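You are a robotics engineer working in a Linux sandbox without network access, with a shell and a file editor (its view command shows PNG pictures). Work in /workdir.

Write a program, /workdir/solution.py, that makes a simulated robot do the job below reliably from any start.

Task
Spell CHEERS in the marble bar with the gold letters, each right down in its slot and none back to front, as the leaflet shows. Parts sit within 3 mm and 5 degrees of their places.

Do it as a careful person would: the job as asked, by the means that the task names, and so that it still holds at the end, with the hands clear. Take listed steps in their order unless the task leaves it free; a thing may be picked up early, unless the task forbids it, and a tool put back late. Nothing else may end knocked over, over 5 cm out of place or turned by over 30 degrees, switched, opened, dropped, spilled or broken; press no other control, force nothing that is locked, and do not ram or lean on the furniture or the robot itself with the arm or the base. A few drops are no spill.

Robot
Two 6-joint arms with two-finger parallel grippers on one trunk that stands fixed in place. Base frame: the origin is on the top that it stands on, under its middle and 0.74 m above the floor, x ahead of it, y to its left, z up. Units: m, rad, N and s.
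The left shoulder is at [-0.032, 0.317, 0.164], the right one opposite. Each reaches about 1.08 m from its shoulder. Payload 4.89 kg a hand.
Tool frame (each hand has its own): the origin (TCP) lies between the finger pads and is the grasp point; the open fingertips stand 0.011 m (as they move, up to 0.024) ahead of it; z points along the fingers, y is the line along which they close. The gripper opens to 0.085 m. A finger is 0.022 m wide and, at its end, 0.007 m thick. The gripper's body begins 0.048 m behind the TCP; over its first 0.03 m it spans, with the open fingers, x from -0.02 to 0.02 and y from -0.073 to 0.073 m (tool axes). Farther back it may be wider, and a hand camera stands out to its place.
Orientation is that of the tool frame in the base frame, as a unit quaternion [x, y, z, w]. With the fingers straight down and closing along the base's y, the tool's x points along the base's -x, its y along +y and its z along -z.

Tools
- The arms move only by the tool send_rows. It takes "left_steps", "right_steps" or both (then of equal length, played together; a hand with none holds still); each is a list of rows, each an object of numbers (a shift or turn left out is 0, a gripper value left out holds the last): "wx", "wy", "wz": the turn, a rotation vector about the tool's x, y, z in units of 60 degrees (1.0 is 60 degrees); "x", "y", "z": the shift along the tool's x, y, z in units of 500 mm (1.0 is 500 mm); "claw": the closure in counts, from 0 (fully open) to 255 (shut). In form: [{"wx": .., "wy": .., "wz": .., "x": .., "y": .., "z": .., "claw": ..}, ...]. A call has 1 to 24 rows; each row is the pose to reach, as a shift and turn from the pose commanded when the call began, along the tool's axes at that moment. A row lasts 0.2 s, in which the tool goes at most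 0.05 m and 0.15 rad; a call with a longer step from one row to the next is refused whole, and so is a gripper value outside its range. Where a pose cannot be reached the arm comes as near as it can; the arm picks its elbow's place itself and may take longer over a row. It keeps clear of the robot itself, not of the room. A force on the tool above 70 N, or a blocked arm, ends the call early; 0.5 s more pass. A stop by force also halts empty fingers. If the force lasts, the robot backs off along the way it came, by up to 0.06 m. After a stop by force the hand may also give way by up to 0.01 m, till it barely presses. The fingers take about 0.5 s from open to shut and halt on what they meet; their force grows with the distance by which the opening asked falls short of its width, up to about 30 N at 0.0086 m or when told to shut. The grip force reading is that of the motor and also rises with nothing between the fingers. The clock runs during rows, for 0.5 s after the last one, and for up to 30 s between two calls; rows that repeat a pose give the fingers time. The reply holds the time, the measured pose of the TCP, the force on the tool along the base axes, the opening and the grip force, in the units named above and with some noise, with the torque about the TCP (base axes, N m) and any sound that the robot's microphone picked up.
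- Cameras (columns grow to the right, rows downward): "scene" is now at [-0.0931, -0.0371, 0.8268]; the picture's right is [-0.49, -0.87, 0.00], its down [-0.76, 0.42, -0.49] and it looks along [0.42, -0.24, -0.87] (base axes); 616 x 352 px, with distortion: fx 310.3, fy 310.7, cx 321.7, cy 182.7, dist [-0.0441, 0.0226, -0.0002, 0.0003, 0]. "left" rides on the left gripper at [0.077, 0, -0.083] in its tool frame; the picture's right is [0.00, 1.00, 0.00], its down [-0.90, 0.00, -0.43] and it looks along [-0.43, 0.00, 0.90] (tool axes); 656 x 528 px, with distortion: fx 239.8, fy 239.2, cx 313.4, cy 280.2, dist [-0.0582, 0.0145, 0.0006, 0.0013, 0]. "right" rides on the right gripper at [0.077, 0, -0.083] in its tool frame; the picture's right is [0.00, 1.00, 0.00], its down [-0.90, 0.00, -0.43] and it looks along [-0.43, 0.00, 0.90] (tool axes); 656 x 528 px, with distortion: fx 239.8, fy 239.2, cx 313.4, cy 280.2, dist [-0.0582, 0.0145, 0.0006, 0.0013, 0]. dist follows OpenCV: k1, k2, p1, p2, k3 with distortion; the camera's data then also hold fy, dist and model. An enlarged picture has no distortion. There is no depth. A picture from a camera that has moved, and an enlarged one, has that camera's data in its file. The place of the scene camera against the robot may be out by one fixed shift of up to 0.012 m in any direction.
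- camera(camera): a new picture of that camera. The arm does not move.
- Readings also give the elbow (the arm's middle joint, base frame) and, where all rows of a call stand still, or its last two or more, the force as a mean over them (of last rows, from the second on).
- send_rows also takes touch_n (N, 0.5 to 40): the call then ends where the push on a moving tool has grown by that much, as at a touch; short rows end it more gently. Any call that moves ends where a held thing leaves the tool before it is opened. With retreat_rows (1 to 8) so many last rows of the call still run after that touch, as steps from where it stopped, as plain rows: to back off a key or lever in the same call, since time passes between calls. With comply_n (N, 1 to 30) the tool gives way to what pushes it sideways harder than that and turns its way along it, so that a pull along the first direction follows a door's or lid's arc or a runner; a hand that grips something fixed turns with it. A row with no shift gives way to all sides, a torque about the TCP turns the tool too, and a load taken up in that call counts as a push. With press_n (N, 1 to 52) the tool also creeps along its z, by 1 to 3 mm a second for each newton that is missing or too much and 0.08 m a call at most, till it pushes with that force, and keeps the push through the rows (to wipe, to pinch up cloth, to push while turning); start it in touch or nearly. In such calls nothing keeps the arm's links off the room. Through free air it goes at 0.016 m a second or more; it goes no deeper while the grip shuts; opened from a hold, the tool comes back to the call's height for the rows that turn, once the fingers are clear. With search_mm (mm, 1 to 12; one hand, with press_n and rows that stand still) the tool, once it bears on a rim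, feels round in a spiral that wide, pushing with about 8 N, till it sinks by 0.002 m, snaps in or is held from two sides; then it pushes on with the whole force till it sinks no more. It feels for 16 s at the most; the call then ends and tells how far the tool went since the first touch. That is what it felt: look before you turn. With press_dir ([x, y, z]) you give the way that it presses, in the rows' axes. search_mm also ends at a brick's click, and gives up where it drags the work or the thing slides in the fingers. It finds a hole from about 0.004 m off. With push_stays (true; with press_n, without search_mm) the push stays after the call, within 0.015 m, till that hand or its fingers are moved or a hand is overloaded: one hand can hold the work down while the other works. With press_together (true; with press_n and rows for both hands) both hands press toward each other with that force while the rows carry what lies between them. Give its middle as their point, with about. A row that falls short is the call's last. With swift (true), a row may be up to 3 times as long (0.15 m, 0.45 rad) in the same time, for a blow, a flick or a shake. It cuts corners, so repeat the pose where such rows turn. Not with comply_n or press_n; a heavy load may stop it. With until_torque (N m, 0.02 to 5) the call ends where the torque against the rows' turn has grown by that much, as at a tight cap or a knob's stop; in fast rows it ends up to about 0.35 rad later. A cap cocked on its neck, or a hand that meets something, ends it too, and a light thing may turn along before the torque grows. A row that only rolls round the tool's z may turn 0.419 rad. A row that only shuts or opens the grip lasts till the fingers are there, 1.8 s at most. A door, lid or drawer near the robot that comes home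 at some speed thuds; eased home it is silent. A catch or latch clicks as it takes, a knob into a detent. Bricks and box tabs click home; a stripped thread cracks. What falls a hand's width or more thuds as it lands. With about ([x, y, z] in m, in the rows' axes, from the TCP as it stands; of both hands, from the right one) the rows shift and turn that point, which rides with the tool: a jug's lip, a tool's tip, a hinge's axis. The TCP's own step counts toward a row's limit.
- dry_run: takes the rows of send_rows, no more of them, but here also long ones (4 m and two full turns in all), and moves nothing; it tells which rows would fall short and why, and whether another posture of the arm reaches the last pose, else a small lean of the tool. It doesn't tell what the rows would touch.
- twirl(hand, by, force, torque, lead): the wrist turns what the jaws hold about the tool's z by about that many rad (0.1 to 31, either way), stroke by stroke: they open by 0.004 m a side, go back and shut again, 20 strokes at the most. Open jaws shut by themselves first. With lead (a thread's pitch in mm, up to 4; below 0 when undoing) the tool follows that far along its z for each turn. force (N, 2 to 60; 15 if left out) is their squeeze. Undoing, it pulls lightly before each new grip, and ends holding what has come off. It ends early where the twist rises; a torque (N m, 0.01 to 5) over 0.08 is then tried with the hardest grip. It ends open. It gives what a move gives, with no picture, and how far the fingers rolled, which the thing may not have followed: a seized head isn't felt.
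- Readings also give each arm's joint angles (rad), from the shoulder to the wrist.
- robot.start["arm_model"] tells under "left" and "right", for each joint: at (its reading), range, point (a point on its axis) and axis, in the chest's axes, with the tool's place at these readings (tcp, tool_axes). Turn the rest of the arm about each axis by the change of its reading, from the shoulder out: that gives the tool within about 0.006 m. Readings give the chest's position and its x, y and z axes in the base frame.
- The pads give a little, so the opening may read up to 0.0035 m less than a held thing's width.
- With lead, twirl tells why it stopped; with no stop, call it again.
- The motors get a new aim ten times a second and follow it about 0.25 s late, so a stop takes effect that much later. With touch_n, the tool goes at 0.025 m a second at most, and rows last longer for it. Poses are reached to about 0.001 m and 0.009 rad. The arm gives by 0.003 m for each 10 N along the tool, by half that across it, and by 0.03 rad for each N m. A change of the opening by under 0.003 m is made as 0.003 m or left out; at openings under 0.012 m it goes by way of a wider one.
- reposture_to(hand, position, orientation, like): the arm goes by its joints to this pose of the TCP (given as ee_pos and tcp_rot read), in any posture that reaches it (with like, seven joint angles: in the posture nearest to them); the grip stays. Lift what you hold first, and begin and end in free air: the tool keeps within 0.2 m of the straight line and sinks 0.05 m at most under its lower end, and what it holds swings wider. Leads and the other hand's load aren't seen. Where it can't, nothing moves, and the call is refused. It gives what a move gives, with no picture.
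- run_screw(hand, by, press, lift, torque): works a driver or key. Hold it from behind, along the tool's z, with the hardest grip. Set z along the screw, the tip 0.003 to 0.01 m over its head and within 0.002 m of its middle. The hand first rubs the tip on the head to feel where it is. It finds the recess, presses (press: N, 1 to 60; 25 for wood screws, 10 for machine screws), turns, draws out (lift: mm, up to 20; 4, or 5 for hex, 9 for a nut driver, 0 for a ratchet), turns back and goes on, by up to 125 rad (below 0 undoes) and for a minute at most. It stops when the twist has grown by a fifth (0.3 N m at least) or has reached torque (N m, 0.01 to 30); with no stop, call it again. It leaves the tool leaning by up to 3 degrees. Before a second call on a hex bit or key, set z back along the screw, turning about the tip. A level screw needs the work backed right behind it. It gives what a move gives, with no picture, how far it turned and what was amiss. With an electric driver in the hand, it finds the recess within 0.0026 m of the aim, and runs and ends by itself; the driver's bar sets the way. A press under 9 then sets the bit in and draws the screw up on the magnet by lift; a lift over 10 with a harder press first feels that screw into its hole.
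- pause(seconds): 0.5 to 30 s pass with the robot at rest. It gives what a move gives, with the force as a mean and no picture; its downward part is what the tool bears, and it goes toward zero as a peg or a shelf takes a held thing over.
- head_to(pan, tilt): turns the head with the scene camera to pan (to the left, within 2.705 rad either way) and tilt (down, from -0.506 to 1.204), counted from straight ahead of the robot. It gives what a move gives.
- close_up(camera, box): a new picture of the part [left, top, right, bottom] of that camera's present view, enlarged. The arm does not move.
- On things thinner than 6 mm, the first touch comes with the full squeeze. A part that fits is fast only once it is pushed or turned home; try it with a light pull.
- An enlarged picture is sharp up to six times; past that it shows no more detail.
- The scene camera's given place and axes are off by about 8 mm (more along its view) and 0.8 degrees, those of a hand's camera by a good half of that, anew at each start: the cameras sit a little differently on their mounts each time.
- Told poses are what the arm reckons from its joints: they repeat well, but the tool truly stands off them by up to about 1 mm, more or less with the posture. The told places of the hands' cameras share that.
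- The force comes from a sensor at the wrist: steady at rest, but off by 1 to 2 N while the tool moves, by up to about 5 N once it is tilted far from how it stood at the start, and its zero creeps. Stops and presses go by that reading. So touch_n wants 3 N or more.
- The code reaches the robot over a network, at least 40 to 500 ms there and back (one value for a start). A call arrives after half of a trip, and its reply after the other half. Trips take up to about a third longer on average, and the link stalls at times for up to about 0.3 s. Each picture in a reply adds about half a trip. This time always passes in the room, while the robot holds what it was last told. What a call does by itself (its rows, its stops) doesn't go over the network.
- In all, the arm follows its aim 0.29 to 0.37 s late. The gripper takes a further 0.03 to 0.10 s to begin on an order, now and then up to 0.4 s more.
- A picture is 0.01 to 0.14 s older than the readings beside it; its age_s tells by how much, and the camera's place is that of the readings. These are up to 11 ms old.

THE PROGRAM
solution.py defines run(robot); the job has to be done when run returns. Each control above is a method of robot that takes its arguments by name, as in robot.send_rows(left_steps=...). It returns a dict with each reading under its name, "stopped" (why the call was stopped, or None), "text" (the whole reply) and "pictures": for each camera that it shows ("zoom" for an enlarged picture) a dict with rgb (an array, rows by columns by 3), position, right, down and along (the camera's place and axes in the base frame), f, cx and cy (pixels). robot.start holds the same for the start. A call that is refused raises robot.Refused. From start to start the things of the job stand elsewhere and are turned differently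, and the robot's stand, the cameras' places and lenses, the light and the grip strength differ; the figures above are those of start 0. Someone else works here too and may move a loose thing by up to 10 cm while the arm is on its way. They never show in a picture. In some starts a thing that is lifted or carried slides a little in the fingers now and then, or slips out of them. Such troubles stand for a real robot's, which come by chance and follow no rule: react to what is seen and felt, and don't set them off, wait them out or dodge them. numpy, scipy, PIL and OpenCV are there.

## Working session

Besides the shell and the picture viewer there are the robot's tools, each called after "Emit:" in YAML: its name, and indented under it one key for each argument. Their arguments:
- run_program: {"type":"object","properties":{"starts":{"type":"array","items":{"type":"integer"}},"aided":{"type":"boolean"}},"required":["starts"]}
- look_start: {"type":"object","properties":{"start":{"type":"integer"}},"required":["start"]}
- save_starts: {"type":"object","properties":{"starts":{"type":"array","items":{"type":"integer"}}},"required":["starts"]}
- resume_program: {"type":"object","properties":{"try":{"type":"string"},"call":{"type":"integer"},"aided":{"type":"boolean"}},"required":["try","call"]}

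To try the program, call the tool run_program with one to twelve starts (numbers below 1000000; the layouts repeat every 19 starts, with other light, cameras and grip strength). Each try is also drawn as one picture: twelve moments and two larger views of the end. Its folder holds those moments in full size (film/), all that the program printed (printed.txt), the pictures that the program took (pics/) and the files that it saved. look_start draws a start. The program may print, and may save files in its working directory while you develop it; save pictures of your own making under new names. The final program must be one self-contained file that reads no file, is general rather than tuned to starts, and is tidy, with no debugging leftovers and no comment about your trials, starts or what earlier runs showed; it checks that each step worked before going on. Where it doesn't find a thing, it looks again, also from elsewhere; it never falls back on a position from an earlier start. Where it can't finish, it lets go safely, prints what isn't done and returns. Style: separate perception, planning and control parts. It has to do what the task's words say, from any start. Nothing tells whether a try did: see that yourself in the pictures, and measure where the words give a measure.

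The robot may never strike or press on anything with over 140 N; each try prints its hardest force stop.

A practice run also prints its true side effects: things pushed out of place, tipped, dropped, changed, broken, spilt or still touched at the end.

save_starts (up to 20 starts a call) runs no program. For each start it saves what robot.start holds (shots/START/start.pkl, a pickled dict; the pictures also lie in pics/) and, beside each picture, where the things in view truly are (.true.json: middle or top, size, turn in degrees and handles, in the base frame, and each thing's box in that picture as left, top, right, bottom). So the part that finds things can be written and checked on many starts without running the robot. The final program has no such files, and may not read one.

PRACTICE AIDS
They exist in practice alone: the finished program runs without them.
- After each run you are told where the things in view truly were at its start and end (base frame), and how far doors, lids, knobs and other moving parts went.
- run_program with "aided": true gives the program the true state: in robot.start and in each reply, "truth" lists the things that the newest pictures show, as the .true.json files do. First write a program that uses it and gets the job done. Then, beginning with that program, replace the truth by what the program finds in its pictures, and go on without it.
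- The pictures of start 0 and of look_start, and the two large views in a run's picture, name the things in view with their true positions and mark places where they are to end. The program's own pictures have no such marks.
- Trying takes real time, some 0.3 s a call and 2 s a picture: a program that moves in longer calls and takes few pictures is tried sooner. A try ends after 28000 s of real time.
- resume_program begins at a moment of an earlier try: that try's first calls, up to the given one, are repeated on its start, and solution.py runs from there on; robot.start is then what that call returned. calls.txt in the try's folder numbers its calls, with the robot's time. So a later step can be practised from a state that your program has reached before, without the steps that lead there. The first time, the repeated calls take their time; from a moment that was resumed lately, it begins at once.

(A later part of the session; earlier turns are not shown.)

```bash
cd /workdir; cat parts/20_perception.py
```

```text
# ======================================================================
# Perception
# ======================================================================

class Camera:
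    """What has been learnt about one hand's camera."""

    def __init__(self, picture):
        pixels = picture["rgb"].reshape(-1, 3).astype(np.float32)
        pixels = pixels[(pixels.mean(axis=1) > 70) & (pixels.max(axis=1) < 240)]
        self.cast = np.median(pixels / pixels.mean(axis=1)[:, None], axis=0)
        self.mount_error = np.eye(4)
        self.calibrated = False


class View:
    """A picture, the place from which it was taken, and its colours."""

    def __init__(self, picture, camera):
        self.camera = camera
        left, _, right = np.linalg.svd(np.column_stack([picture[key] for key in ("right", "down", "along")]))
        self.told_pose = pose(left @ right, picture["position"])
        self.correction = np.eye(4)
        self.focal = np.array([picture["f"], picture.get("fy", picture["f"])], float)
        self.centre = np.array([picture["cx"], picture["cy"]], float)
        self.distortion = np.array(picture.get("dist", np.zeros(5)), float)
        self.size = np.array(picture["rgb"].shape[1::-1])

        colours = cv2.GaussianBlur(picture["rgb"].astype(np.float32), (0, 0), 0.6) / camera.cast
        red, green, blue = cv2.split(colours)
        self.grey = colours.mean(axis=2)
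        self.yellow = green - blue
        self.saturation = self.yellow / (green + blue + 20)
        hue = self.yellow / np.maximum(red - blue, 1)
        self.gold = np.clip((hue - 0.56) / 0.06, 0, 1) * np.clip((self.saturation - 0.22) / 0.1, 0, 1)
        sheen = np.clip((hue - 0.55) / 0.04, 0, 1) * np.clip((self.saturation - 0.03) / 0.03, 0, 1)
        other = (1 - np.maximum(self.gold, sheen)) * np.clip((self.grey - 35) / 25, 0, 1)
        # +1 speaks for a letter and -1 against; pale sheen says little, and black like the fingers nothing.
        self.evidence = np.maximum(self.gold, 0.4 * sheen) - other

    @property
    def pose(self):
        return self.correction @ self.told_pose @ self.camera.mount_error

    def scale_at(self, point):
        """Pixels to the metre."""
        return self.focal[0] / np.linalg.norm(self.pose[:3, 3] - point)

    def project(self, points, place=None):
        local = apply(inverse(self.pose if place is None else place), points)
        x, y = np.moveaxis(local[..., :2] / np.maximum(local[..., 2:], 0.01), -1, 0)
        k1, k2, p1, p2, _ = self.distortion
        square = x * x + y * y
        gain = 1 + square * (k1 + square * k2)
        bent = np.stack([x * gain + 2 * p1 * x * y + p2 * (square + 2 * x * x),
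                         y * gain + 2 * p2 * x * y + p1 * (square + 2 * y * y)], axis=-1)
        return np.clip(bent * self.focal + self.centre, -3000, 3000)

    def rays(self, pixels):
        lens = np.array([[self.focal[0], 0, self.centre[0]], [0, self.focal[1], self.centre[1]], [0, 0, 1]])
        flat = cv2.undistortPoints(np.asarray(pixels, float).reshape(-1, 1, 2), lens, self.distortion)[:, 0]
        rays = np.insert(flat, 2, 1, axis=1) @ self.pose[:3, :3].T
        return rays / np.linalg.norm(rays, axis=1)[:, None]

    def onto_level(self, pixels, height):
        """Where the rays through these pixels meet a level plane."""
        rays = self.rays(pixels)
        return self.pose[:3, 3] + rays * (height - self.pose[2, 3]) / np.minimum(rays[:, 2:], -0.01)

    def discount(self, balls, radius):
        """Let nothing speak against a letter where balls round these points may hide it."""
        grid = np.stack(np.meshgrid(np.arange(2, self.size[0], 4), np.arange(2, self.size[1], 4)), axis=-1)
        offsets = balls - self.pose[:3, 3]
        hidden = self.rays(grid) @ offsets.T > np.sqrt(np.maximum((offsets ** 2).sum(axis=1) - radius ** 2, 0))
        hidden = cv2.resize(hidden.any(axis=1).reshape(grid.shape[:2]).astype(np.uint8), tuple(map(int, self.size)))
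        self.evidence = np.where(hidden, self.gold, self.evidence)

    def blank_out(self, letters):
        """Let the gold of these letters say nothing about any other."""
        known = np.zeros(self.evidence.shape, np.uint8)
        for letter in letters:
            mask, (left, top) = silhouette(self, letter.shape, letter.pose, floor_under(letter.pose))
            known[top:top + mask.shape[0], left:left + mask.shape[1]] |= mask
        self.evidence[(cv2.dilate(known, np.ones((7, 7), np.uint8)) > 0) & (self.evidence > 0)] = 0
        return self

    def edge_normals(self, points, directions):
        """The pixels of points on edges, and the unit normals of those edges in the picture."""
        pixels = self.project(points)
        normals = (self.project(points + 1e-4 * directions) - pixels)[:, ::-1] * [1, -1]
        return pixels, normals / (np.linalg.norm(normals, axis=1)[:, None] + 1e-12)


def sample(image, pixels, outside=np.nan):
    """The image's values at an array (rows, columns, 2) of pixels."""
    return cv2.remap(image, pixels.astype(np.float32), None, cv2.INTER_LINEAR, borderValue=outside)


def steepest_rise(image, pixels, normals, reach):
    """The places near the pixels where the image rises most along the normals, and by how much."""
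    offsets = np.arange(-reach - 2, reach + 2.01, 0.25)
    profiles = sample(image, pixels[:, None] + offsets[:, None] * normals[:, None])
    rises = np.nan_to_num(profiles[:, 8:] - profiles[:, :-8])
    offsets = offsets[4:-4]
    strength = rises.max(axis=1)
    near_peak = np.abs(offsets - offsets[rises.argmax(axis=1), None]) < 2
    weights = np.clip(rises - strength[:, None] / 2, 1e-9, None) * near_peak
    return pixels + normals * (weights @ offsets / weights.sum(axis=1))[:, None], strength


# ---------------------------------------------------------------- the bar

def slot_marks(view):
    """The black oblongs of a slot's size in pale surroundings: their middles and headings."""
    around = cv2.morphologyEx(view.grey, cv2.MORPH_CLOSE, np.ones((41, 41), np.uint8))
    dark = ((view.grey < 0.4 * around) & (around > 80)).astype(np.uint8)
    marks = []
    for contour in cv2.findContours(dark, cv2.RETR_LIST, cv2.CHAIN_APPROX_NONE)[0]:
        if len(contour) < 12:
            continue
        outline = view.onto_level(contour, BAR_SIZE[2])[:, :2].astype(np.float32)
        middle, (length, width), angle = cv2.minAreaRect(outline)
        if length < width:
            length, width, angle = width, length, angle + 90
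        if not (0.017 < length < 0.031 and 0.008 < width < 0.02):
            continue
        place = pose(rot_z(np.radians(angle)), (*middle, BAR_SIZE[2]))
        ring = view.project(apply(place, [[(x, y, 0) for x in (-0.015, 0, 0.015) for y in (-0.014, 0.014)]]))
        if np.median(sample(view.saturation, ring)) < 0.1 and np.median(sample(view.grey, ring)) > 80:
            marks.append((place[:3, 3], np.radians(angle)))
    return marks


def bar_guesses(views, free):
    """Rough poses of the bar that put a mark on each of its free slots, the likeliest first."""
    marks = [mark for view in views for mark in slot_marks(view)]
    middles = np.array([middle for middle, _ in marks])
    guesses = []
    for (first, angle), (last, _) in itertools.product(marks, marks if len(free) > 1 else marks[:1]):
        if len(free) > 1:
            angle = np.arctan2(last[1] - first[1], last[0] - first[0])
        if np.sin(angle) > 0:  # The word reads from the robot's left to its right.
            angle += np.pi
        bar = pose(rot_z(angle), first) @ shift(x=-SLOT_PLACES[free[0]])
        error = max(np.linalg.norm(middles - slot_pose(bar, index)[:3, 3], axis=1).min() for index in free)
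        if error < 0.01:
            guesses.append((error, bar))
    return [bar for _, bar in sorted(guesses, key=lambda guess: guess[0])]


def slot_rims(free):
    """Points round these slots in the bar's frame, and the rim's direction at each."""
    points, directions = [], []
    for index, side in itertools.product(free, (-1, 1)):
        for share in np.linspace(-0.33, 0.33, 5):
            points += [(SLOT_PLACES[index] + share * SLOT_SIZE[0], side * SLOT_SIZE[1] / 2, -SLOT_BEVEL),
                       (SLOT_PLACES[index] + side * SLOT_SIZE[0] / 2, share * SLOT_SIZE[1], -SLOT_BEVEL)]
            directions += [(side, 0, 0), (0, -side, 0)]
    return np.array(points), np.array(directions, float)


def fit_bar(views, bar, free, calibrate=False):
    """Fit the bar to the rims of its free slots; with calibrate, the camera's mount too.

    Returns the bar's pose and, for each free slot, the share of its rim that fits.
    """
    camera = views[0].camera
    points, directions = slot_rims(free)
    count = 10 if calibrate else 4
    mount = np.r_[camera.mount_error[:3, 3], rotation_between(np.eye(4), camera.mount_error)]

    def placed(values):
        return bar @ pose(rot_z(values[2]), (values[0], values[1], 0))

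    def misses(values, sightings):
        error = nudge(values[4:]) if calibrate else camera.mount_error
        rim = apply(placed(values), points)
        return np.array([((view.project(rim, view.told_pose @ error) - found) * normals).sum(axis=1) + values[3]
                         for view, (found, normals, _) in zip(views, sightings)])

    def residuals(values, sightings):
        used = np.array([clear for _, _, clear in sightings])
        spread = np.array([0.02, 0.02, 0.05, 0.5] + [0.004] * 3 + [0.008] * 3)[:count]
        return np.r_[misses(values, sightings)[used] / 0.3, values / spread]

    values = np.r_[np.zeros(4), mount][:count]
    for reach in (7, 4, 2, 2):
        sightings = []
        for view in views:
            pixels, normals = view.edge_normals(apply(placed(values), points), directions @ placed(values)[:3, :3].T)
            zoom = max(1, view.scale_at(bar[:3, 3]) / 1500)
            found, strength = steepest_rise(view.grey, pixels, normals, reach * zoom)
            inside = sample(view.grey, (found - 2.5 * normals)[None])[0]
            sightings.append((found, normals, (strength > 30) & (inside < strength)))
        values = least_squares(residuals, values, args=(sightings,), loss="cauchy", x_scale="jac").x
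        if calibrate:
            camera.mount_error = nudge(values[4:])
    good = (np.abs(misses(values, sightings)) < 1) & np.array([clear for _, _, clear in sightings])
    return placed(values), dict(zip(free, good.reshape(len(views), len(free), -1).mean(axis=2).max(axis=0)))


def find_bar(views, free):
    """The bar's pose, if the views show all of its free slots."""
    for guess in bar_guesses(views, free)[:8]:
        bar, seen = fit_bar(views, guess, free)
        if np.mean(list(seen.values())) > 0.5:
            return bar
    return None


# ------------------------------------------------------------ the letters

def silhouette(view, shape, place, floor, scale=1):
    """A mask of what the letter shows above the floor, and the pixel of the mask's corner."""
    corners = apply(place, shape.corners)
    corners[..., 2] = np.maximum(corners[..., 2], floor)
    pixels = view.project(corners)
    low = np.clip(pixels.min(axis=(0, 1)) - 3, 0, view.size - 1).astype(int)
    high = np.clip(pixels.max(axis=(0, 1)) + 4, 1, view.size).astype(int)
    mask = np.zeros((high - low)[::-1] * scale, np.uint8)
    front, back = np.rint((pixels - low) * scale * 16).astype(np.int32)
    for face in (front, back):
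        cv2.fillPoly(mask, np.split(face, shape.ring_ends[:-1]), 1, shift=4)
    for wall in np.stack([front, front[shape.following], back[shape.following], back], axis=1):
        cv2.fillConvexPoly(mask, wall, 1, shift=4)
    return mask, low


def overlap(views, shape, place, floor=-1.0):
    """The evidence for the letter at this place: in all, and as a share of the most it could be."""
    total = area = 0.0
    for view in views:
        mask, (left, top) = silhouette(view, shape, place, floor)
        values = view.evidence[top:top + mask.shape[0], left:left + mask.shape[1]][mask > 0]
        total += values.sum()
        area += np.abs(values).sum()
    return total, total / max(area, 30.0)


def outline_sightings(view, shape, place, floor, reach):
    """Points of the letter's silhouette, where gold ends near each, and the outward normals."""
    points = apply(place, shape.edge_points)
    pixels, normals = view.edge_normals(points, shape.edge_directions @ place[:3, :3].T)
    mask, low = silhouette(view, shape, place, floor, scale=3)
    ahead, behind = sample(mask, np.stack([pixels + 0.7 * normals - low, pixels - 0.7 * normals - low]) * 3, 0)
    normals *= np.where(behind, 1, -1)[:, None]
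    found, strength = steepest_rise(view.yellow, pixels, -normals, reach)
    inside, outside = sample(view.evidence, np.stack([found - 2 * normals, found + 2.5 * normals]), 0)
    clear = (ahead != behind) & (points[:, 2] > floor - 0.001) & (strength > 8) & (inside > 0.2) & (outside < 0.45)
    return shape.edge_points[clear], found[clear], normals[clear]


def fit_letter(views, shape, guess, spread, floor=-1.0, reaches=(0.005, 0.003, 0.0015, 0.001)):
    """Fit the letter's silhouette to the gold in the views.

    spread says how far off the guess may be: along and round the letter's three axes.
    """
    spread = np.asarray(spread, float)
    scales = [view.scale_at(apply(guess, (0, 0, 0.04))) for view in views]

    def placed(values):
        return guess @ shift(z=0.04) @ nudge(values[:6] * spread) @ shift(z=-0.04)

    def residuals(values, sightings):
        place = placed(values)
        misses = [(((view.project(apply(place, points)) - found) * normals).sum(axis=1) / scale + values[6] * 2e-4)
                  / (0.0002 + 0.2 / scale) for view, scale, (points, found, normals) in zip(views, scales, sightings)]
        return np.concatenate(misses + [values] * 2)

    values = np.zeros(7)  # The last one is how much wider than life gold looks.
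    for reach in reaches:
        sightings = [outline_sightings(view, shape, placed(values), floor, max(2, reach * scale))
                     for view, scale in zip(views, scales)]
        values = least_squares(residuals, values, args=(sightings,), loss="soft_l1", max_nfev=12).x
    return placed(values)


STANDING = (0.004, 0.004, 0.0001, 0.005, 0.005, 0.03)
SEATED = (0.002, 0.00005, 0.004, 0.001, 0.05, 0.001)
LOOSE = (0.004, 0.004, 0.004, 0.1, 0.1, 0.1)
LYING = (0.002, 0.0005, 0.002, 0.01, 0.03, 0.01)
SEEN_EDGE_ON = (0.0007, 0.003, 0.0003, 0.005, 0.003, 0.01)


def recognise(views, place, spread):
    """The letter that stands near this place, facing either way, and how sure that is (0 to 1)."""
    floor = place[2, 3]
    trials = []
    for shape, facing in itertools.product(SHAPES.values(), (0, np.pi)):
        if facing and shape.symmetric:
            continue
        starts = [place @ pose(rot_z(facing), (x, 0, 0)) for x in np.linspace(-0.006, 0.006, 7)]
        scores = [overlap(views, shape, start, floor)[0] for start in starts]
        trials.append((max(scores), shape, starts[np.argmax(scores)]))
    fits = []
    for _, shape, start in sorted(trials, key=lambda trial: -trial[0])[:4]:
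        fitted = fit_letter(views, shape, start, spread, floor)
        fits.append((*overlap(views, shape, fitted, floor), Letter(shape, fitted)))
    (total, share, letter), (runner_up, _, _) = sorted(fits, key=lambda fit: -fit[0])[:2]
    return letter, share, 1 - runner_up / max(total, 1.0)


def gold_in_all(views, points):
    """For an array (rows, columns, 3) of points: do at least two views show gold, and none deny it?"""
    evidence = np.array([sample(view.evidence, view.project(points), 0) for view in views])
    return ((evidence > 0.5).sum(axis=0) >= 2) & (evidence.min(axis=0) > -0.5)


def find_row(views):
    """The row of standing letters: the pose of its middle on the rack, and its length."""
    x, y = np.meshgrid(np.arange(0.0, 0.7, 0.002), np.arange(-0.9, 0.9, 0.002))
    upright = np.logical_and.reduce([gold_in_all(views, np.stack([x, y, np.full_like(x, RACK_HEIGHT + z)], axis=-1))
                                     for z in (FOOT_HEIGHT, LETTER_HEIGHT - STROKE / 2)])
    spots = np.column_stack([x[upright], y[upright]]).astype(np.float32)
    if len(spots) < 200:
        return None
    dx, dy, x, y = cv2.fitLine(spots, cv2.DIST_WELSCH, 0.004, 1e-4, 1e-3).ravel()
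    row = pose(rot_z(np.arctan2(dy, dx) + (np.pi if dy > 0 else 0)), (x, y, RACK_HEIGHT))
    along, across, _ = apply(inverse(row), np.insert(spots, 2, 0, axis=1)).T
    first, last = np.percentile(along[np.abs(across) < 0.01], (0.3, 99.7))
    return row @ shift(x=(first + last) / 2), last - first


def letter_places(views, row, length):
    """The places along the row where a gold foot stands on the rack, with a gap at either end."""
    along = np.arange(-length / 2 - 0.1, length / 2 + 0.1, 0.002)
    foot = np.linspace(-FOOT_HALF, FOOT_HALF, 29)
    gaps = np.outer((-1, 1), FOOT_HALF + np.linspace(0.002, 0.014, 7)).ravel()

    def mean_evidence(offsets):
        x = along[:, None] + offsets
        points = apply(row, np.stack([x, np.full_like(x, -THICKNESS / 2), np.full_like(x, FOOT_HEIGHT)], axis=-1))
        evidence = np.array([sample(view.evidence, view.project(points), 0) for view in views])
        return (evidence.sum(axis=0) / np.maximum(np.abs(evidence).sum(axis=0), 0.5)).mean(axis=1)

    gold = mean_evidence(foot)
    score = np.where(gold > 0.3, gold - mean_evidence(gaps), 0)
    places = []
    while score.max() > 0.5:
        places.append(along[score.argmax()])
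        score[np.abs(along - places[-1]) < 2 * FOOT_HALF] = 0
    return [row @ shift(x=x) for x in sorted(places)]


def find_in_hand(views, shape, tool, expected, floor):
    """The held letter's pose in the tool's frame, which may have slid along the pads, and its share of evidence."""
    closing = np.abs(expected[1, :3])
    give = 1.0 if len(views) > 1 else 0.1
    spread = np.r_[0.004 * (1 - closing) + 0.001 * give * closing, 0.08 * closing + 0.004 * give]

    def fitted(start):
        place = fit_letter(views, shape, start, spread, floor)
        return (*overlap(views, shape, place, floor), place)

    slides = [tool @ pose(rot_y(angle), offset) @ expected for angle in np.radians(np.arange(-48, 49, 6))
              for offset in box_points((-0.024, 0, -0.016), (0.024, 0, 0.04), 0.004)]
    best = np.argsort(-core_evidence(views, shape, np.array(slides)))[:40]
    starts = sorted((slides[k] for k in best), key=lambda start: -overlap(views, shape, start, floor)[0])
    _, share, place = max(map(fitted, [tool @ expected] + starts[:2]), key=lambda fit: fit[0])
    return inverse(tool) @ place, share


def core_evidence(views, shape, places):
    """For an array of poses, the mean evidence at points inside the letter: a quick, rough overlap."""
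    points = np.einsum("nij,kj->nki", places[:, :3, :3], shape.core) + places[:, None, :3, 3]
    return np.mean([sample(view.evidence, view.project(points), 0) for view in views], axis=(0, 2))


def gold_lumps(views, near):
    """The middles of the places round a point where the views agree on gold, the biggest first."""
    x, y, z = np.meshgrid(np.arange(-0.2, 0.2, 0.004) + near[0], np.arange(-0.3, 0.3, 0.004) + near[1],
                          np.arange(0.005, 0.13, 0.004), indexing="ij")
    points = np.stack([x, y, z], axis=-1)
    gold = gold_in_all(views, points.reshape(len(x), -1, 3)).reshape(x.shape)
    labels, count = ndimage.label(ndimage.binary_dilation(gold, iterations=2))
    lumps = [points[gold & (labels == label)] for label in range(1, count + 1)]
    return [lump.mean(axis=0) for lump in sorted(lumps, key=len, reverse=True) if len(lump) > 80]


def find_loose(views, shape, middle):
    """The pose of a letter that lies, leans or stands anyhow with its middle near a point, and how well it fits."""
    turns = Rotation.from_euler("xyz", list(itertools.product(range(0, 360, 18), range(-90, 91, 18), range(0, 360, 15))),
                                degrees=True).as_matrix()
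    places = np.array([pose(rotation, middle - rotation @ shape.core.mean(axis=0)) for rotation in turns])
    for reach, kept in ((0, 1200), (0.008, 200), (0.004, 60), (0.002, 60)):
        moved = np.array([shift(*offset) @ places for offset in box_points((-reach,) * 3, (reach,) * 3, reach or 1)])
        scores = np.array([core_evidence(views, shape, batch) for batch in moved])
        order = np.argsort(-scores.max(axis=0))[:kept]
        places = moved[scores.argmax(axis=0)[order], order]
    starts = []
    for place in sorted(places, key=lambda place: -overlap(views, shape, place, floor_under(place))[0]):
        if len(starts) < 8 and all(gap(place, start)[1] > 0.45 for start in starts):
            starts.append(place)
    fits = [fit_letter(views, shape, start, LOOSE, floor_under(start), (0.006, 0.004, 0.003, 0.002, 0.001))
            for start in starts]
    place = max(fits, key=lambda place: overlap(views, shape, place, floor_under(place))[0])
    return place, core_evidence(views, shape, place[None])[0]
```

```bash
cd /workdir; cat parts/30_planning.py
```

```text
# ======================================================================
# Planning
# ======================================================================

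DOWN = np.diag([-1.0, 1.0, -1.0])
CAMERA_MOUNT = np.array([0.077, 0.0, -0.083])
WIDEST = 0.085
HEADROOM = 0.28        # Nothing on the table is taller.
BASE_RADIUS = 0.095    # What the hands leave free round an arm's base,
TRUNK_RADIUS = 0.065   # and round the foot of the trunk.
LIMB_RADIUS = 0.06
JOINT_MARGIN = 0.14
LANE = 0.165           # The wanted distance between the bar's slots and the rack's letters.
APPROACH = 0.065       # How far short of a grip the hand stops to look.

Grip = collections.namedtuple("Grip", "pose width opening")  # The pose is the tool's, in the thing's frame.


class Chain:
    """An arm's kinematics, from the robot's own description of it."""

    def __init__(self, model, chest, parking):
        self.used = [k for k, axis in enumerate(model["axis"]) if np.any(axis)]
        self.axes = np.array([unit(chest[:3, :3] @ model["axis"][k]) for k in self.used])
        self.points = apply(chest, np.array(model["point"])[self.used])
        self.rest = np.array(model["at"])[self.used]
        self.limits = np.array(model["range"])[self.used] + [JOINT_MARGIN, -JOINT_MARGIN]
        left, _, right = np.linalg.svd(np.array(model["tool_axes"]).T)
        self.tool = chest @ pose(left @ right, model["tcp"])
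        self.base = self.points[0] * [1, 1, 0]
        self.parked = Posture(self, self.facing(parking), self.forward(self.facing(parking))[0], WIDEST)

    def forward(self, joints):
        """The tool's pose, and each joint's point and axis."""
        carried, points, axes = np.eye(4), [], []
        for point, axis, angle in zip(self.points, self.axes, joints - self.rest):
            points.append(apply(carried, point))
            axes.append(carried[:3, :3] @ axis)
            rotation = turn(axis * angle)
            carried = carried @ pose(rotation, point - rotation @ point)
        return carried @ self.tool, np.array(points), np.array(axes)

    def solve(self, goal, near=None):
        """The joint angles for a pose, next to given ones or else with the elbow up; None if out of reach."""
        joints = self._seed(goal) if near is None else near.copy()
        for _ in range(25):
            tool, points, axes = self.forward(joints)
            error = np.r_[goal[:3, 3] - tool[:3, 3], tool[:3, :3] @ rotation_between(tool, goal)]
            if np.abs(error).max() < 2e-4:
                if near is None:
                    joints[-1] = wrap(joints[-1])
                within = np.all((joints > self.limits[:, 0]) & (joints < self.limits[:, 1]))
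                return joints if within and joints[4] > 0.3 else None
            jacobian = np.hstack([np.cross(axes, tool[:3, 3] - points), axes])
            step = np.linalg.solve(jacobian @ jacobian.T + 1e-5 * np.eye(6), jacobian @ error)
            joints += step / max(1, np.abs(step).max() / 0.4)
        return None

    def _seed(self, goal):
        joints = self.facing(0.0)
        wrist, wanted = (apply(place, (0, 0, -0.24)) - self.base for place in (self.forward(joints)[0], goal))
        aside = np.arcsin(np.clip(wrist[1] / np.hypot(*wanted[:2]), -0.9, 0.9))
        joints = self.facing(np.arctan2(wanted[1], wanted[0]) - aside)
        across = self.forward(joints)[0][:3, :3].T @ goal[:3, :3]
        roll = np.arctan2(across[1, 0] - across[0, 1], across[0, 0] + across[1, 1])
        joints[-1] += roll * np.sign(self.axes[-1] @ self.tool[:3, 2])
        return joints

    def facing(self, azimuth):
        """A folded posture with the fingers down, well above the table, that faces this way."""
        return np.array([azimuth * self.axes[0, 2], -0.2, 1.6, 1.4, np.pi / 2, 0.0])

    def limbs(self, joints):
        """The middles of balls that fill the arm: from the shoulder to the wrist."""
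        tool, points, _ = self.forward(joints)
        aside = points[1] - points[0]
        corners = np.vstack([points[0] + 0.4 * aside, points[0] + 1.15 * aside, points[1], points[2] + aside,
                             points[2:5], apply(tool, [(0, 0, -0.242), (0, 0, -0.17)])])
        return np.vstack([np.linspace(start, end, count + 1)[1:] for start, end, count
                          in zip(corners, corners[1:], (3, 1, 9, 3, 9, 3, 3, 2))])

    def column(self):
        """The middles of balls that fill the arm's base."""
        return self.base + np.outer(np.linspace(0, 0.19, 6), UP)


def fingertip(opening):
    """How far the fingertips stand ahead of the TCP."""
    return 0.024 - 0.013 * (max(opening - 0.01, 0) / 0.075) ** 2


@functools.lru_cache(maxsize=64)
def hand_points(opening):
    """Points that fill the gripper and its camera, in the tool's frame."""
    tip, inner = fingertip(opening), opening / 2
    finger = np.vstack([box_points((-0.011, inner, tip - 0.006), (0.011, inner + 0.007, tip), 0.006),
                        box_points((-0.011, inner, tip - 0.042), (0.011, inner + 0.012, tip - 0.008), 0.007),
                        box_points((-0.0135, inner, tip - 0.06), (0.0135, inner + 0.031, tip - 0.042), 0.01),
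                        box_points((-0.0195, 0.03, -0.092), (0.0195, 0.068, -0.052), 0.014)])
    return np.vstack([finger, finger * [1, -1, 1],
                      box_points((-0.02, -0.03, -0.075), (0.02, 0.03, -0.05), 0.014),
                      box_points((-0.04, -0.036, -0.13), (0.04, 0.036, -0.075), 0.02),
                      box_points((-0.054, -0.019, -0.122), (-0.04, 0.019, -0.082), 0.014),
                      box_points((0.045, -0.02, -0.118), (0.097, 0.02, -0.081), 0.014)])


class Posture:
    """The space that an arm takes up: the middles of balls along its limbs, and points in its hand."""

    def __init__(self, chain, joints, tool, opening):
        self.chain, self.tool = chain, tool
        self.limbs = chain.limbs(joints)
        self.hand = apply(tool, hand_points(round(opening, 3)))


def block(frame, low, high):
    """A box as its six bounding planes."""
    normals = np.vstack([frame[:3, :3].T, -frame[:3, :3].T])
    return np.column_stack([normals, -normals @ frame[:3, 3] - np.r_[high, np.negative(low)]])


def letter_blocks(place):
    half = THICKNESS / 2
    return [block(place, (-FOOT_HALF, -half, 0), (FOOT_HALF, half, LETTER_HEIGHT)),
            block(place, (-TAB_HALF, -half, -TAB_LENGTH), (TAB_HALF, half, 0))]


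def block_distance(blocks, points):
    """How near the points come to the blocks; below zero inside."""
    planes = np.reshape(blocks, (-1, 6, 4)).transpose(1, 0, 2)
    beyond = planes[..., :3] @ points.T + planes[..., 3:]
    return (np.linalg.norm(np.maximum(beyond, 0), axis=0) + np.minimum(beyond.max(axis=0), 0)).min(initial=1.0)


def base_distance(chains, points):
    """How near the points come to the arms' bases and the trunk's foot."""
    posts = [(chain.base, BASE_RADIUS, 0.26) for chain in chains] + [(np.zeros(3), TRUNK_RADIUS, 0.1)]
    return min(np.maximum(np.linalg.norm(points[:, :2] - middle[:2], axis=1) - radius, points[:, 2] - top).min()
               for middle, radius, top in posts)


class Scene:
    """What has been seen on the table."""

    def __init__(self, chains):
        self.chains = chains
        self.bar = None
        self.row, self.row_length = None, 0.0
        self.letters = []
        self.spelt = {}  # The letters that sit in the bar, by their slots.

    @property
    def free(self):
        return [index for index in range(len(WORD)) if index not in self.spelt]

    def partner(self, chain):
        return self.chains[1 - self.chains.index(chain)]

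    def others(self, letter):
        return [other for other in self.letters if other is not letter]

    def move_bar(self, bar):
        for letter in self.spelt.values():
            letter.pose = bar @ inverse(self.bar) @ letter.pose
        self.bar = bar

    def rack_block(self):
        half = np.array([self.row_length / 2 + 0.02, RACK_WIDTH / 2])
        return block(self.row, (*-half, -1), (*half, 0))

    def bar_block(self):
        return block(self.bar, (*-BAR_SIZE[:2] / 2, -1), (*BAR_SIZE[:2] / 2, 0))

    def surroundings(self):
        """The hands go low only between the robot and the rack; the rest is taken to be in use."""
        far, top = 2.0, HEADROOM - RACK_HEIGHT
        behind = block(self.row, (-far, 0, -1), (far, far, top))
        behind[4] = block(self.row @ pose(rot_x(-0.34), (0, 0.04, 0)), (-far, 0, -far), (far, far, far))[4]
        end = self.row_length / 2 + 0.165
        return [behind, block(self.row, (-far, 0.35, -1), (far, far, far)),
                block(self.row, (-far, -0.125, -1), (-end, far, 0.16 - RACK_HEIGHT))]

    def room(self, chain, other=None, without=None, with_bar=True):
        """The room for one arm, with the other in a given posture or else parked."""
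        other = other or self.partner(chain).parked
        if self.row is None:
            return Room(chain, other, [], floor=HEADROOM)
        blocks = self.surroundings() + [self.rack_block()]
        if not self.letters:
            half = np.array([self.row_length / 2, THICKNESS / 2])
            blocks.append(block(self.row, (*-half, 0), (*half, LETTER_HEIGHT)))
        if with_bar:
            blocks.append(self.bar_block())
        for letter in self.others(without):
            if with_bar or letter not in self.spelt.values():
                blocks += letter_blocks(letter.pose)
        return Room(chain, other, blocks)


class Room:
    """What one arm keeps off: blocks, a floor, its own body and the other arm."""

    def __init__(self, chain, other, blocks, floor=0.0):
        self.chain, self.other = chain, other
        self.blocks = np.array(blocks)
        self.floor = floor

    def clearance(self, tool, joints, opening, load=None):
        """The least distance of the hand, its load and the arm from the things; -1 if they meet the robot."""
        own, other = Posture(self.chain, joints, tool, opening), self.other
        points = own.hand if load is None else np.vstack([own.hand, apply(tool, load)])
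        if (base_distance((own.chain, other.chain), points) < -0.005
                or cdist(own.limbs, other.limbs).min() < 2 * LIMB_RADIUS + 0.01
                or cdist(own.hand[::3], np.vstack([own.limbs[:13], other.limbs])).min() < LIMB_RADIUS + 0.027
                or cdist(other.hand[::3], own.limbs).min() < LIMB_RADIUS + 0.027):
            return -1.0
        return min(block_distance(self.blocks, points), points[:, 2].min() - self.floor,
                   block_distance(self.blocks, own.limbs) - LIMB_RADIUS,
                   own.limbs[13:, 2].min() - LIMB_RADIUS - self.floor,
                   cdist(points[::3], other.hand[::3]).min() - 0.01)

    def in_sight(self, tool, points):
        """Whether the robot's body leaves the hand's camera a free view of these points."""
        body = np.vstack([self.chain.limbs(self.chain.solve(tool))[:25], self.other.limbs,
                          self.chain.column(), self.other.chain.column()])
        lines = np.linspace(apply(tool, CAMERA_MOUNT)[None], points, 20).reshape(-1, 3)
        return cdist(lines, body).min() > LIMB_RADIUS + 0.012

    def allows(self, path, opening, margin, load=None, joints=None):
        """Whether the arm can follow a path of close poses and keep a margin all the way."""
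        for tool in path:
            joints = self.chain.solve(tool, joints)
            if joints is None or self.clearance(tool, joints, opening, load) < margin:
                return False
        return True


def routes(room, start, joints, goal, opening, load=None, detours=(), margin=0.015):
    """Lists of waypoints to the goal that keep clear of the room: by the given detours, then ever higher."""
    chain = room.chain
    goal_joints = chain.solve(goal)
    if goal_joints is None:
        return
    margin = min(margin, room.clearance(goal, goal_joints, opening, load))
    if margin < 0:
        return
    at_start = room.clearance(start, joints, opening, load)
    heights = (0, *(max(start[2, 3], goal[2, 3]) + np.array([0, 0.03, 0.07, 0.13, 0.22])))
    overs = [[at_height(end, max(height, end[2, 3])) for end in (start, goal)] for height in heights]
    for ends, arced in [*itertools.product(detours, [False]), *itertools.product(overs[:4], [False]),
                        *itertools.product(overs, [True]), *itertools.product(overs[4:], [False])]:
        first, last = chain.solve(ends[0], joints), chain.solve(ends[1], goal_joints)
        if first is None or last is None:
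            continue
        # The joints say which way round the hand turns.
        shares = np.linspace(0, 1, 2 + int(np.abs(last - first).max() / 0.4))[1:-1]
        sweep = [chain.forward(first + share * (last - first))[0] for share in shares]
        if not arced:
            for tool, share in zip(sweep, shares):
                tool[:3, 3] = ends[0][:3, 3] + share * (ends[1][:3, 3] - ends[0][:3, 3])
        # A hand that starts close to something may stay that close only while it leaves.
        leaving, onward = steps_between(start, ends[0], 0.02, 0.15), [*sweep, ends[1], goal]
        if (room.allows(leaving, opening, min(margin, at_start) - 0.001, load, joints)
                and room.allows(steps_along(ends[0], onward, 0.02, 0.15), opening,
                                max(min(margin, at_start) - 0.001, min(margin, 0.004) - 0.001), load, first)):
            yield [ends[0], *onward]


def lanes(row, start, goal):
    """Detours that carry a letter low along the near side of the rack, instead of over its letters."""
    for offset, rise, lean in ((0.07, 0, 0), (0.05, 0, 0), (0.04, 0.005, 0.3), (0.03, 0.02, 0.3), (0.03, 0.02, 0.5)):
        yield [pose(turn(-lean * row[:3, 0]) @ end[:3, :3],
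                    apply(row, (apply(inverse(row), end[:3, 3])[0], -offset, start[2, 3] + rise - row[2, 3])))
               for end in (start, goal)]


def viewpoint(target, distance, yaw, lean=0.0, azimuth=0.0):
    """The tool's pose whose camera has the target straight ahead, with the fingers leaning towards an azimuth."""
    rotation = turn(-lean * rot_z(azimuth)[:, 1]) @ rot_z(yaw) @ DOWN
    return pose(rotation, target - rotation @ (CAMERA_MOUNT + distance * UP))


def face_viewpoints(place, distances):
    """Viewpoints on the front of what stands at a place, the squarest first, and then on its back."""
    target = apply(place, (0, 0, 0.04))
    normal = heading(place) + np.pi / 2
    sides = sorted(itertools.product(np.arange(-1.0, 1.1, 0.25), (0.65, 0.85, 1.05), (0, np.pi)),
                   key=lambda side: side[2] - np.cos(side[0]) * np.sin(min(side[1], 0.85)))
    for (swing, lean, back), roll, distance in itertools.product(sides, (0, 0.7, -0.7), distances):
        azimuth = normal + swing + back
        yield viewpoint(target, distance, azimuth + roll, lean, azimuth)


def viewpoints_round(target):
    """Sets of viewpoints that look down on a point from different sides."""
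    for azimuth, lean in ((0, 0), (-np.pi / 2, 0.55), (np.pi / 2, 0.55), (np.pi, 0.4), (0, 0.4)):
        yield [viewpoint(target, distance, yaw, lean, azimuth + swing)
               for swing in (0, 0.5, -0.5) for distance in (0.3, 0.38) for yaw in (0, 1.5, -1.5, 3)]


def face_grips(shape, leans=(0, 0.2, -0.2, 0.4, -0.4, 0.6, -0.6, 0.85, -0.85)):
    """Grips that pinch a letter's faces from its top, and leave its foot free."""
    pad = box_points((-0.011, 0, 0.034), (0.011, 0, 0.071), 0.002)
    x = max(np.linspace(-0.012, 0.012, 5),
            key=lambda x: (shape.distance(pad + (x, 0, 0)) < 0).mean() * (1 - abs(x) / 0.03))
    return [Grip(pose(rot_y(lean) @ rot_z(yaw) @ DOWN, (x, 0, 0.056)), THICKNESS, 0.036)
            for lean in leans for yaw in (np.pi, 0)]


def foot_grips(place):
    """Grips that pinch the faces of a letter's foot from above, and leave its top free."""
    down = np.arctan2(place[2, 0], place[2, 2])
    for back, lean in itertools.product((0.008, 0.02, 0.034), down + np.array([0, 0.3, -0.3, 0.6, -0.6, 0.9, -0.9])):
        if np.cos(lean) < 0.6:
            middle = (back * np.sin(lean), 0, 0.001) if abs(np.sin(lean)) > 0.7 else (0, 0, -min(back, 0.014))
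            for yaw in (np.pi, 0):
                yield Grip(pose(rot_y(lean) @ rot_z(yaw) @ DOWN, middle), THICKNESS, 0.026)


def edge_grips(place):
    """Grips that pinch a lying letter across its tab or its foot, and leave the glyph free."""
    side = -np.sign(place[2, 1]) or 1.0
    for half, lean in ((FOOT_HALF, 0), (TAB_HALF, 0), (FOOT_HALF, 0.3), (TAB_HALF, 0.3), (FOOT_HALF, -0.3),
                       (FOOT_HALF, 0.6), (TAB_HALF, -0.3), (TAB_HALF, 0.55), (FOOT_HALF, -0.5)):
        ahead = np.array([0, side * np.cos(lean), np.sin(lean)])
        depth = THICKNESS / 2 - 0.002 - 0.011 * abs(ahead[2])
        if half == FOOT_HALF:
            along = FOOT_HEIGHT / 2 + 0.004 * np.tan(lean)
        else:
            along = -0.003 - 0.011 / np.cos(lean) - max(0, -np.tan(lean)) * (depth + THICKNESS / 2)
        for closing in np.outer((1, -1), (1, 0, 0)):
            tool = pose(np.column_stack([np.cross(closing, ahead), closing, ahead]), (0, side * depth, along))
            yield Grip(tool @ shift(z=-fingertip(2 * half)), 2 * half, 2 * half + 0.009)


def can_pinch(room, place, grip, margin=0.0015):
    """Whether the hand can come at this grip on a thing at a place, and lift it."""
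    tool = place @ grip.pose
    path = [tool @ shift(z=-back) for back in (0, APPROACH / 2, APPROACH, 0)] + [shift(z=0.05) @ tool]
    return room.allows(path, grip.opening, margin)


def can_put_in(room, slot, grip, play):
    """Whether a letter that is held by this grip can go into a slot, even if it turns a little in the fingers."""
    return all(can_pinch(room, slot, grip._replace(pose=grip.pose @ pose(rot_y(angle)))) for angle in {0, play, -play})


def ways_to_take(scene, letter, slot):
    """An arm's chain, a grip to pick the letter up with, and whether that grip also serves to put it in its slot.

    The right arm stands by the rack, so it had best do the putting in, and the left one the helping.
    """
    rooms = [scene.room(chain, without=letter) for chain in scene.chains]
    for room, play, grip in itertools.product(rooms[::-1], (0.25, 0), face_grips(letter.shape)):
        if can_pinch(room, letter.pose, grip) and can_put_in(room, slot, grip, play):
            yield room.chain, grip, True
    grips = [*foot_grips(letter.pose), *edge_grips(letter.pose)]
    for margin, room, grip in itertools.product((0.0015, -0.002), rooms, grips):
        if can_pinch(room, letter.pose, grip, margin):
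            if next(meetings(scene, room.chain, letter, inverse(grip.pose), slot), None) is not None:
                yield room.chain, grip, False


def taking_grips(scene, taker, letter, slot):
    """The grips with which an arm can put the letter in its slot, those with some play first."""
    room = scene.room(taker, without=letter)
    grips = [grip for grip in face_grips(letter.shape) if can_put_in(room, slot, grip, 0)]
    return sorted(grips, key=lambda grip: not can_put_in(room, slot, grip, 0.25))


def meetings(scene, giver, letter, hold, slot):
    """Poses of the letter at which one hand can hold it out to the other."""
    taker = scene.partner(giver)
    giving_room = scene.room(giver, without=letter)
    for grip in taking_grips(scene, taker, letter, slot):
        # The hands come in like the arms of a V.
        down, across = unit(grip.pose[:3, 2] + hold[2, :3]), unit(grip.pose[:3, 2] - hold[2, :3])
        for swing, rise, along in itertools.product((0, 0.5, -0.5), (0.19, 0.24), (-0.12, 0.0, -0.22)):
            towards = rot_z(swing) @ unit(giver.base - taker.base)
            rotation = (np.column_stack([towards, np.cross(-UP, towards), -UP])
                        @ np.array([across, np.cross(down, across), down]))
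            middle = (giver.base + taker.base) / 2 + along * unit(scene.chains[0].base - scene.chains[1].base)
            middle += rise * UP - (apply(inverse(scene.row), middle)[1] + 0.06) * scene.row[:3, 1]
            place = pose(rotation, middle) @ shift(z=-0.03)
            tool = place @ inverse(hold)
            if giving_room.allows([tool, tool @ shift(z=-APPROACH)], 0.06, 0.015):
                posture = Posture(giver, giver.solve(tool), tool, 0.04)
                if can_pinch(scene.room(taker, posture, letter), place, grip, 0.004):
                    yield place


def bar_goal(scene):
    """Where the bar lies well: along the rack, with room beside it and its last slot clear of the right arm."""
    goal = at_height(scene.row @ shift(y=-LANE), BAR_SIZE[2])
    along, across, _ = apply(inverse(goal), scene.chains[-1].base)
    return goal @ shift(x=along - np.sqrt(max(0.18 ** 2 - across ** 2, 0)) - SLOT_PLACES[-1])


def bar_lies_well(scene):
    slots = np.array([slot_pose(scene.bar, index)[:3, 3] for index in scene.free])
    along, across, _ = apply(inverse(scene.row), slots).T
    last = apply(inverse(bar_goal(scene)), slots[-1])[0] - SLOT_PLACES[-1]
    return np.all(np.abs(across + LANE) < 0.025) and abs(last) < 0.01


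def dragged(bar, index, targets):
    """The bar's poses as one of its slots is drawn through these points and the rest trails."""
    trail = 0.3 * np.sign(-SLOT_PLACES[index])
    poses = [bar]
    for step in steps_along(pose(None, slot_pose(bar, index)[:3, 3]), [pose(None, t) for t in targets], 0.01, 1):
        held = slot_pose(poses[-1], index)
        aside = apply(inverse(held), step[:3, 3])[1]
        poses.append(pose(rot_z(heading(held) - aside / trail), step[:3, 3]) @ shift(x=-SLOT_PLACES[index]))
    return poses


def bar_drags(scene):
    """Ways to slide the bar towards its goal, the best first: a slot, a grip on its wall, and the bar's poses."""
    goal = bar_goal(scene)
    outline = box_points((*-BAR_SIZE[:2] / 2, -0.01), (*BAR_SIZE[:2] / 2, -0.01), 0.02)
    wall = (BAR_SIZE[1] - SLOT_SIZE[1]) / 2
    drags = []
    for index, straight in itertools.product(scene.free, (0, 0.3, 0.6, 0.9)):
        start, end = slot_pose(scene.bar, index)[:3, 3], slot_pose(goal, index)[:3, 3]
        poses = dragged(scene.bar, index, [start + straight * goal[:3, 0] * (goal[:3, 0] @ (end - start)), end])
        points = np.vstack([apply(place, outline) for place in poses[1:]])
        room = min(block_distance([scene.rack_block()], points), base_distance(scene.chains, points) + 0.015, 0.005)
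        miss = max(gap(slot_pose(poses[-1], k), slot_pose(goal, k))[0] for k in (0, -1))
        drags.append((miss - 10 * room - 0.3 * abs(SLOT_PLACES[index]), index, poses))
    for _, index, poses in sorted(drags, key=lambda drag: drag[0]):
        for yaw in (np.pi, 0):
            tool = pose(rot_z(yaw) @ DOWN, (SLOT_PLACES[index], (wall - BAR_SIZE[1]) / 2, fingertip(wall) - 0.0075))
            yield index, Grip(tool, wall, wall + 0.005), poses
```

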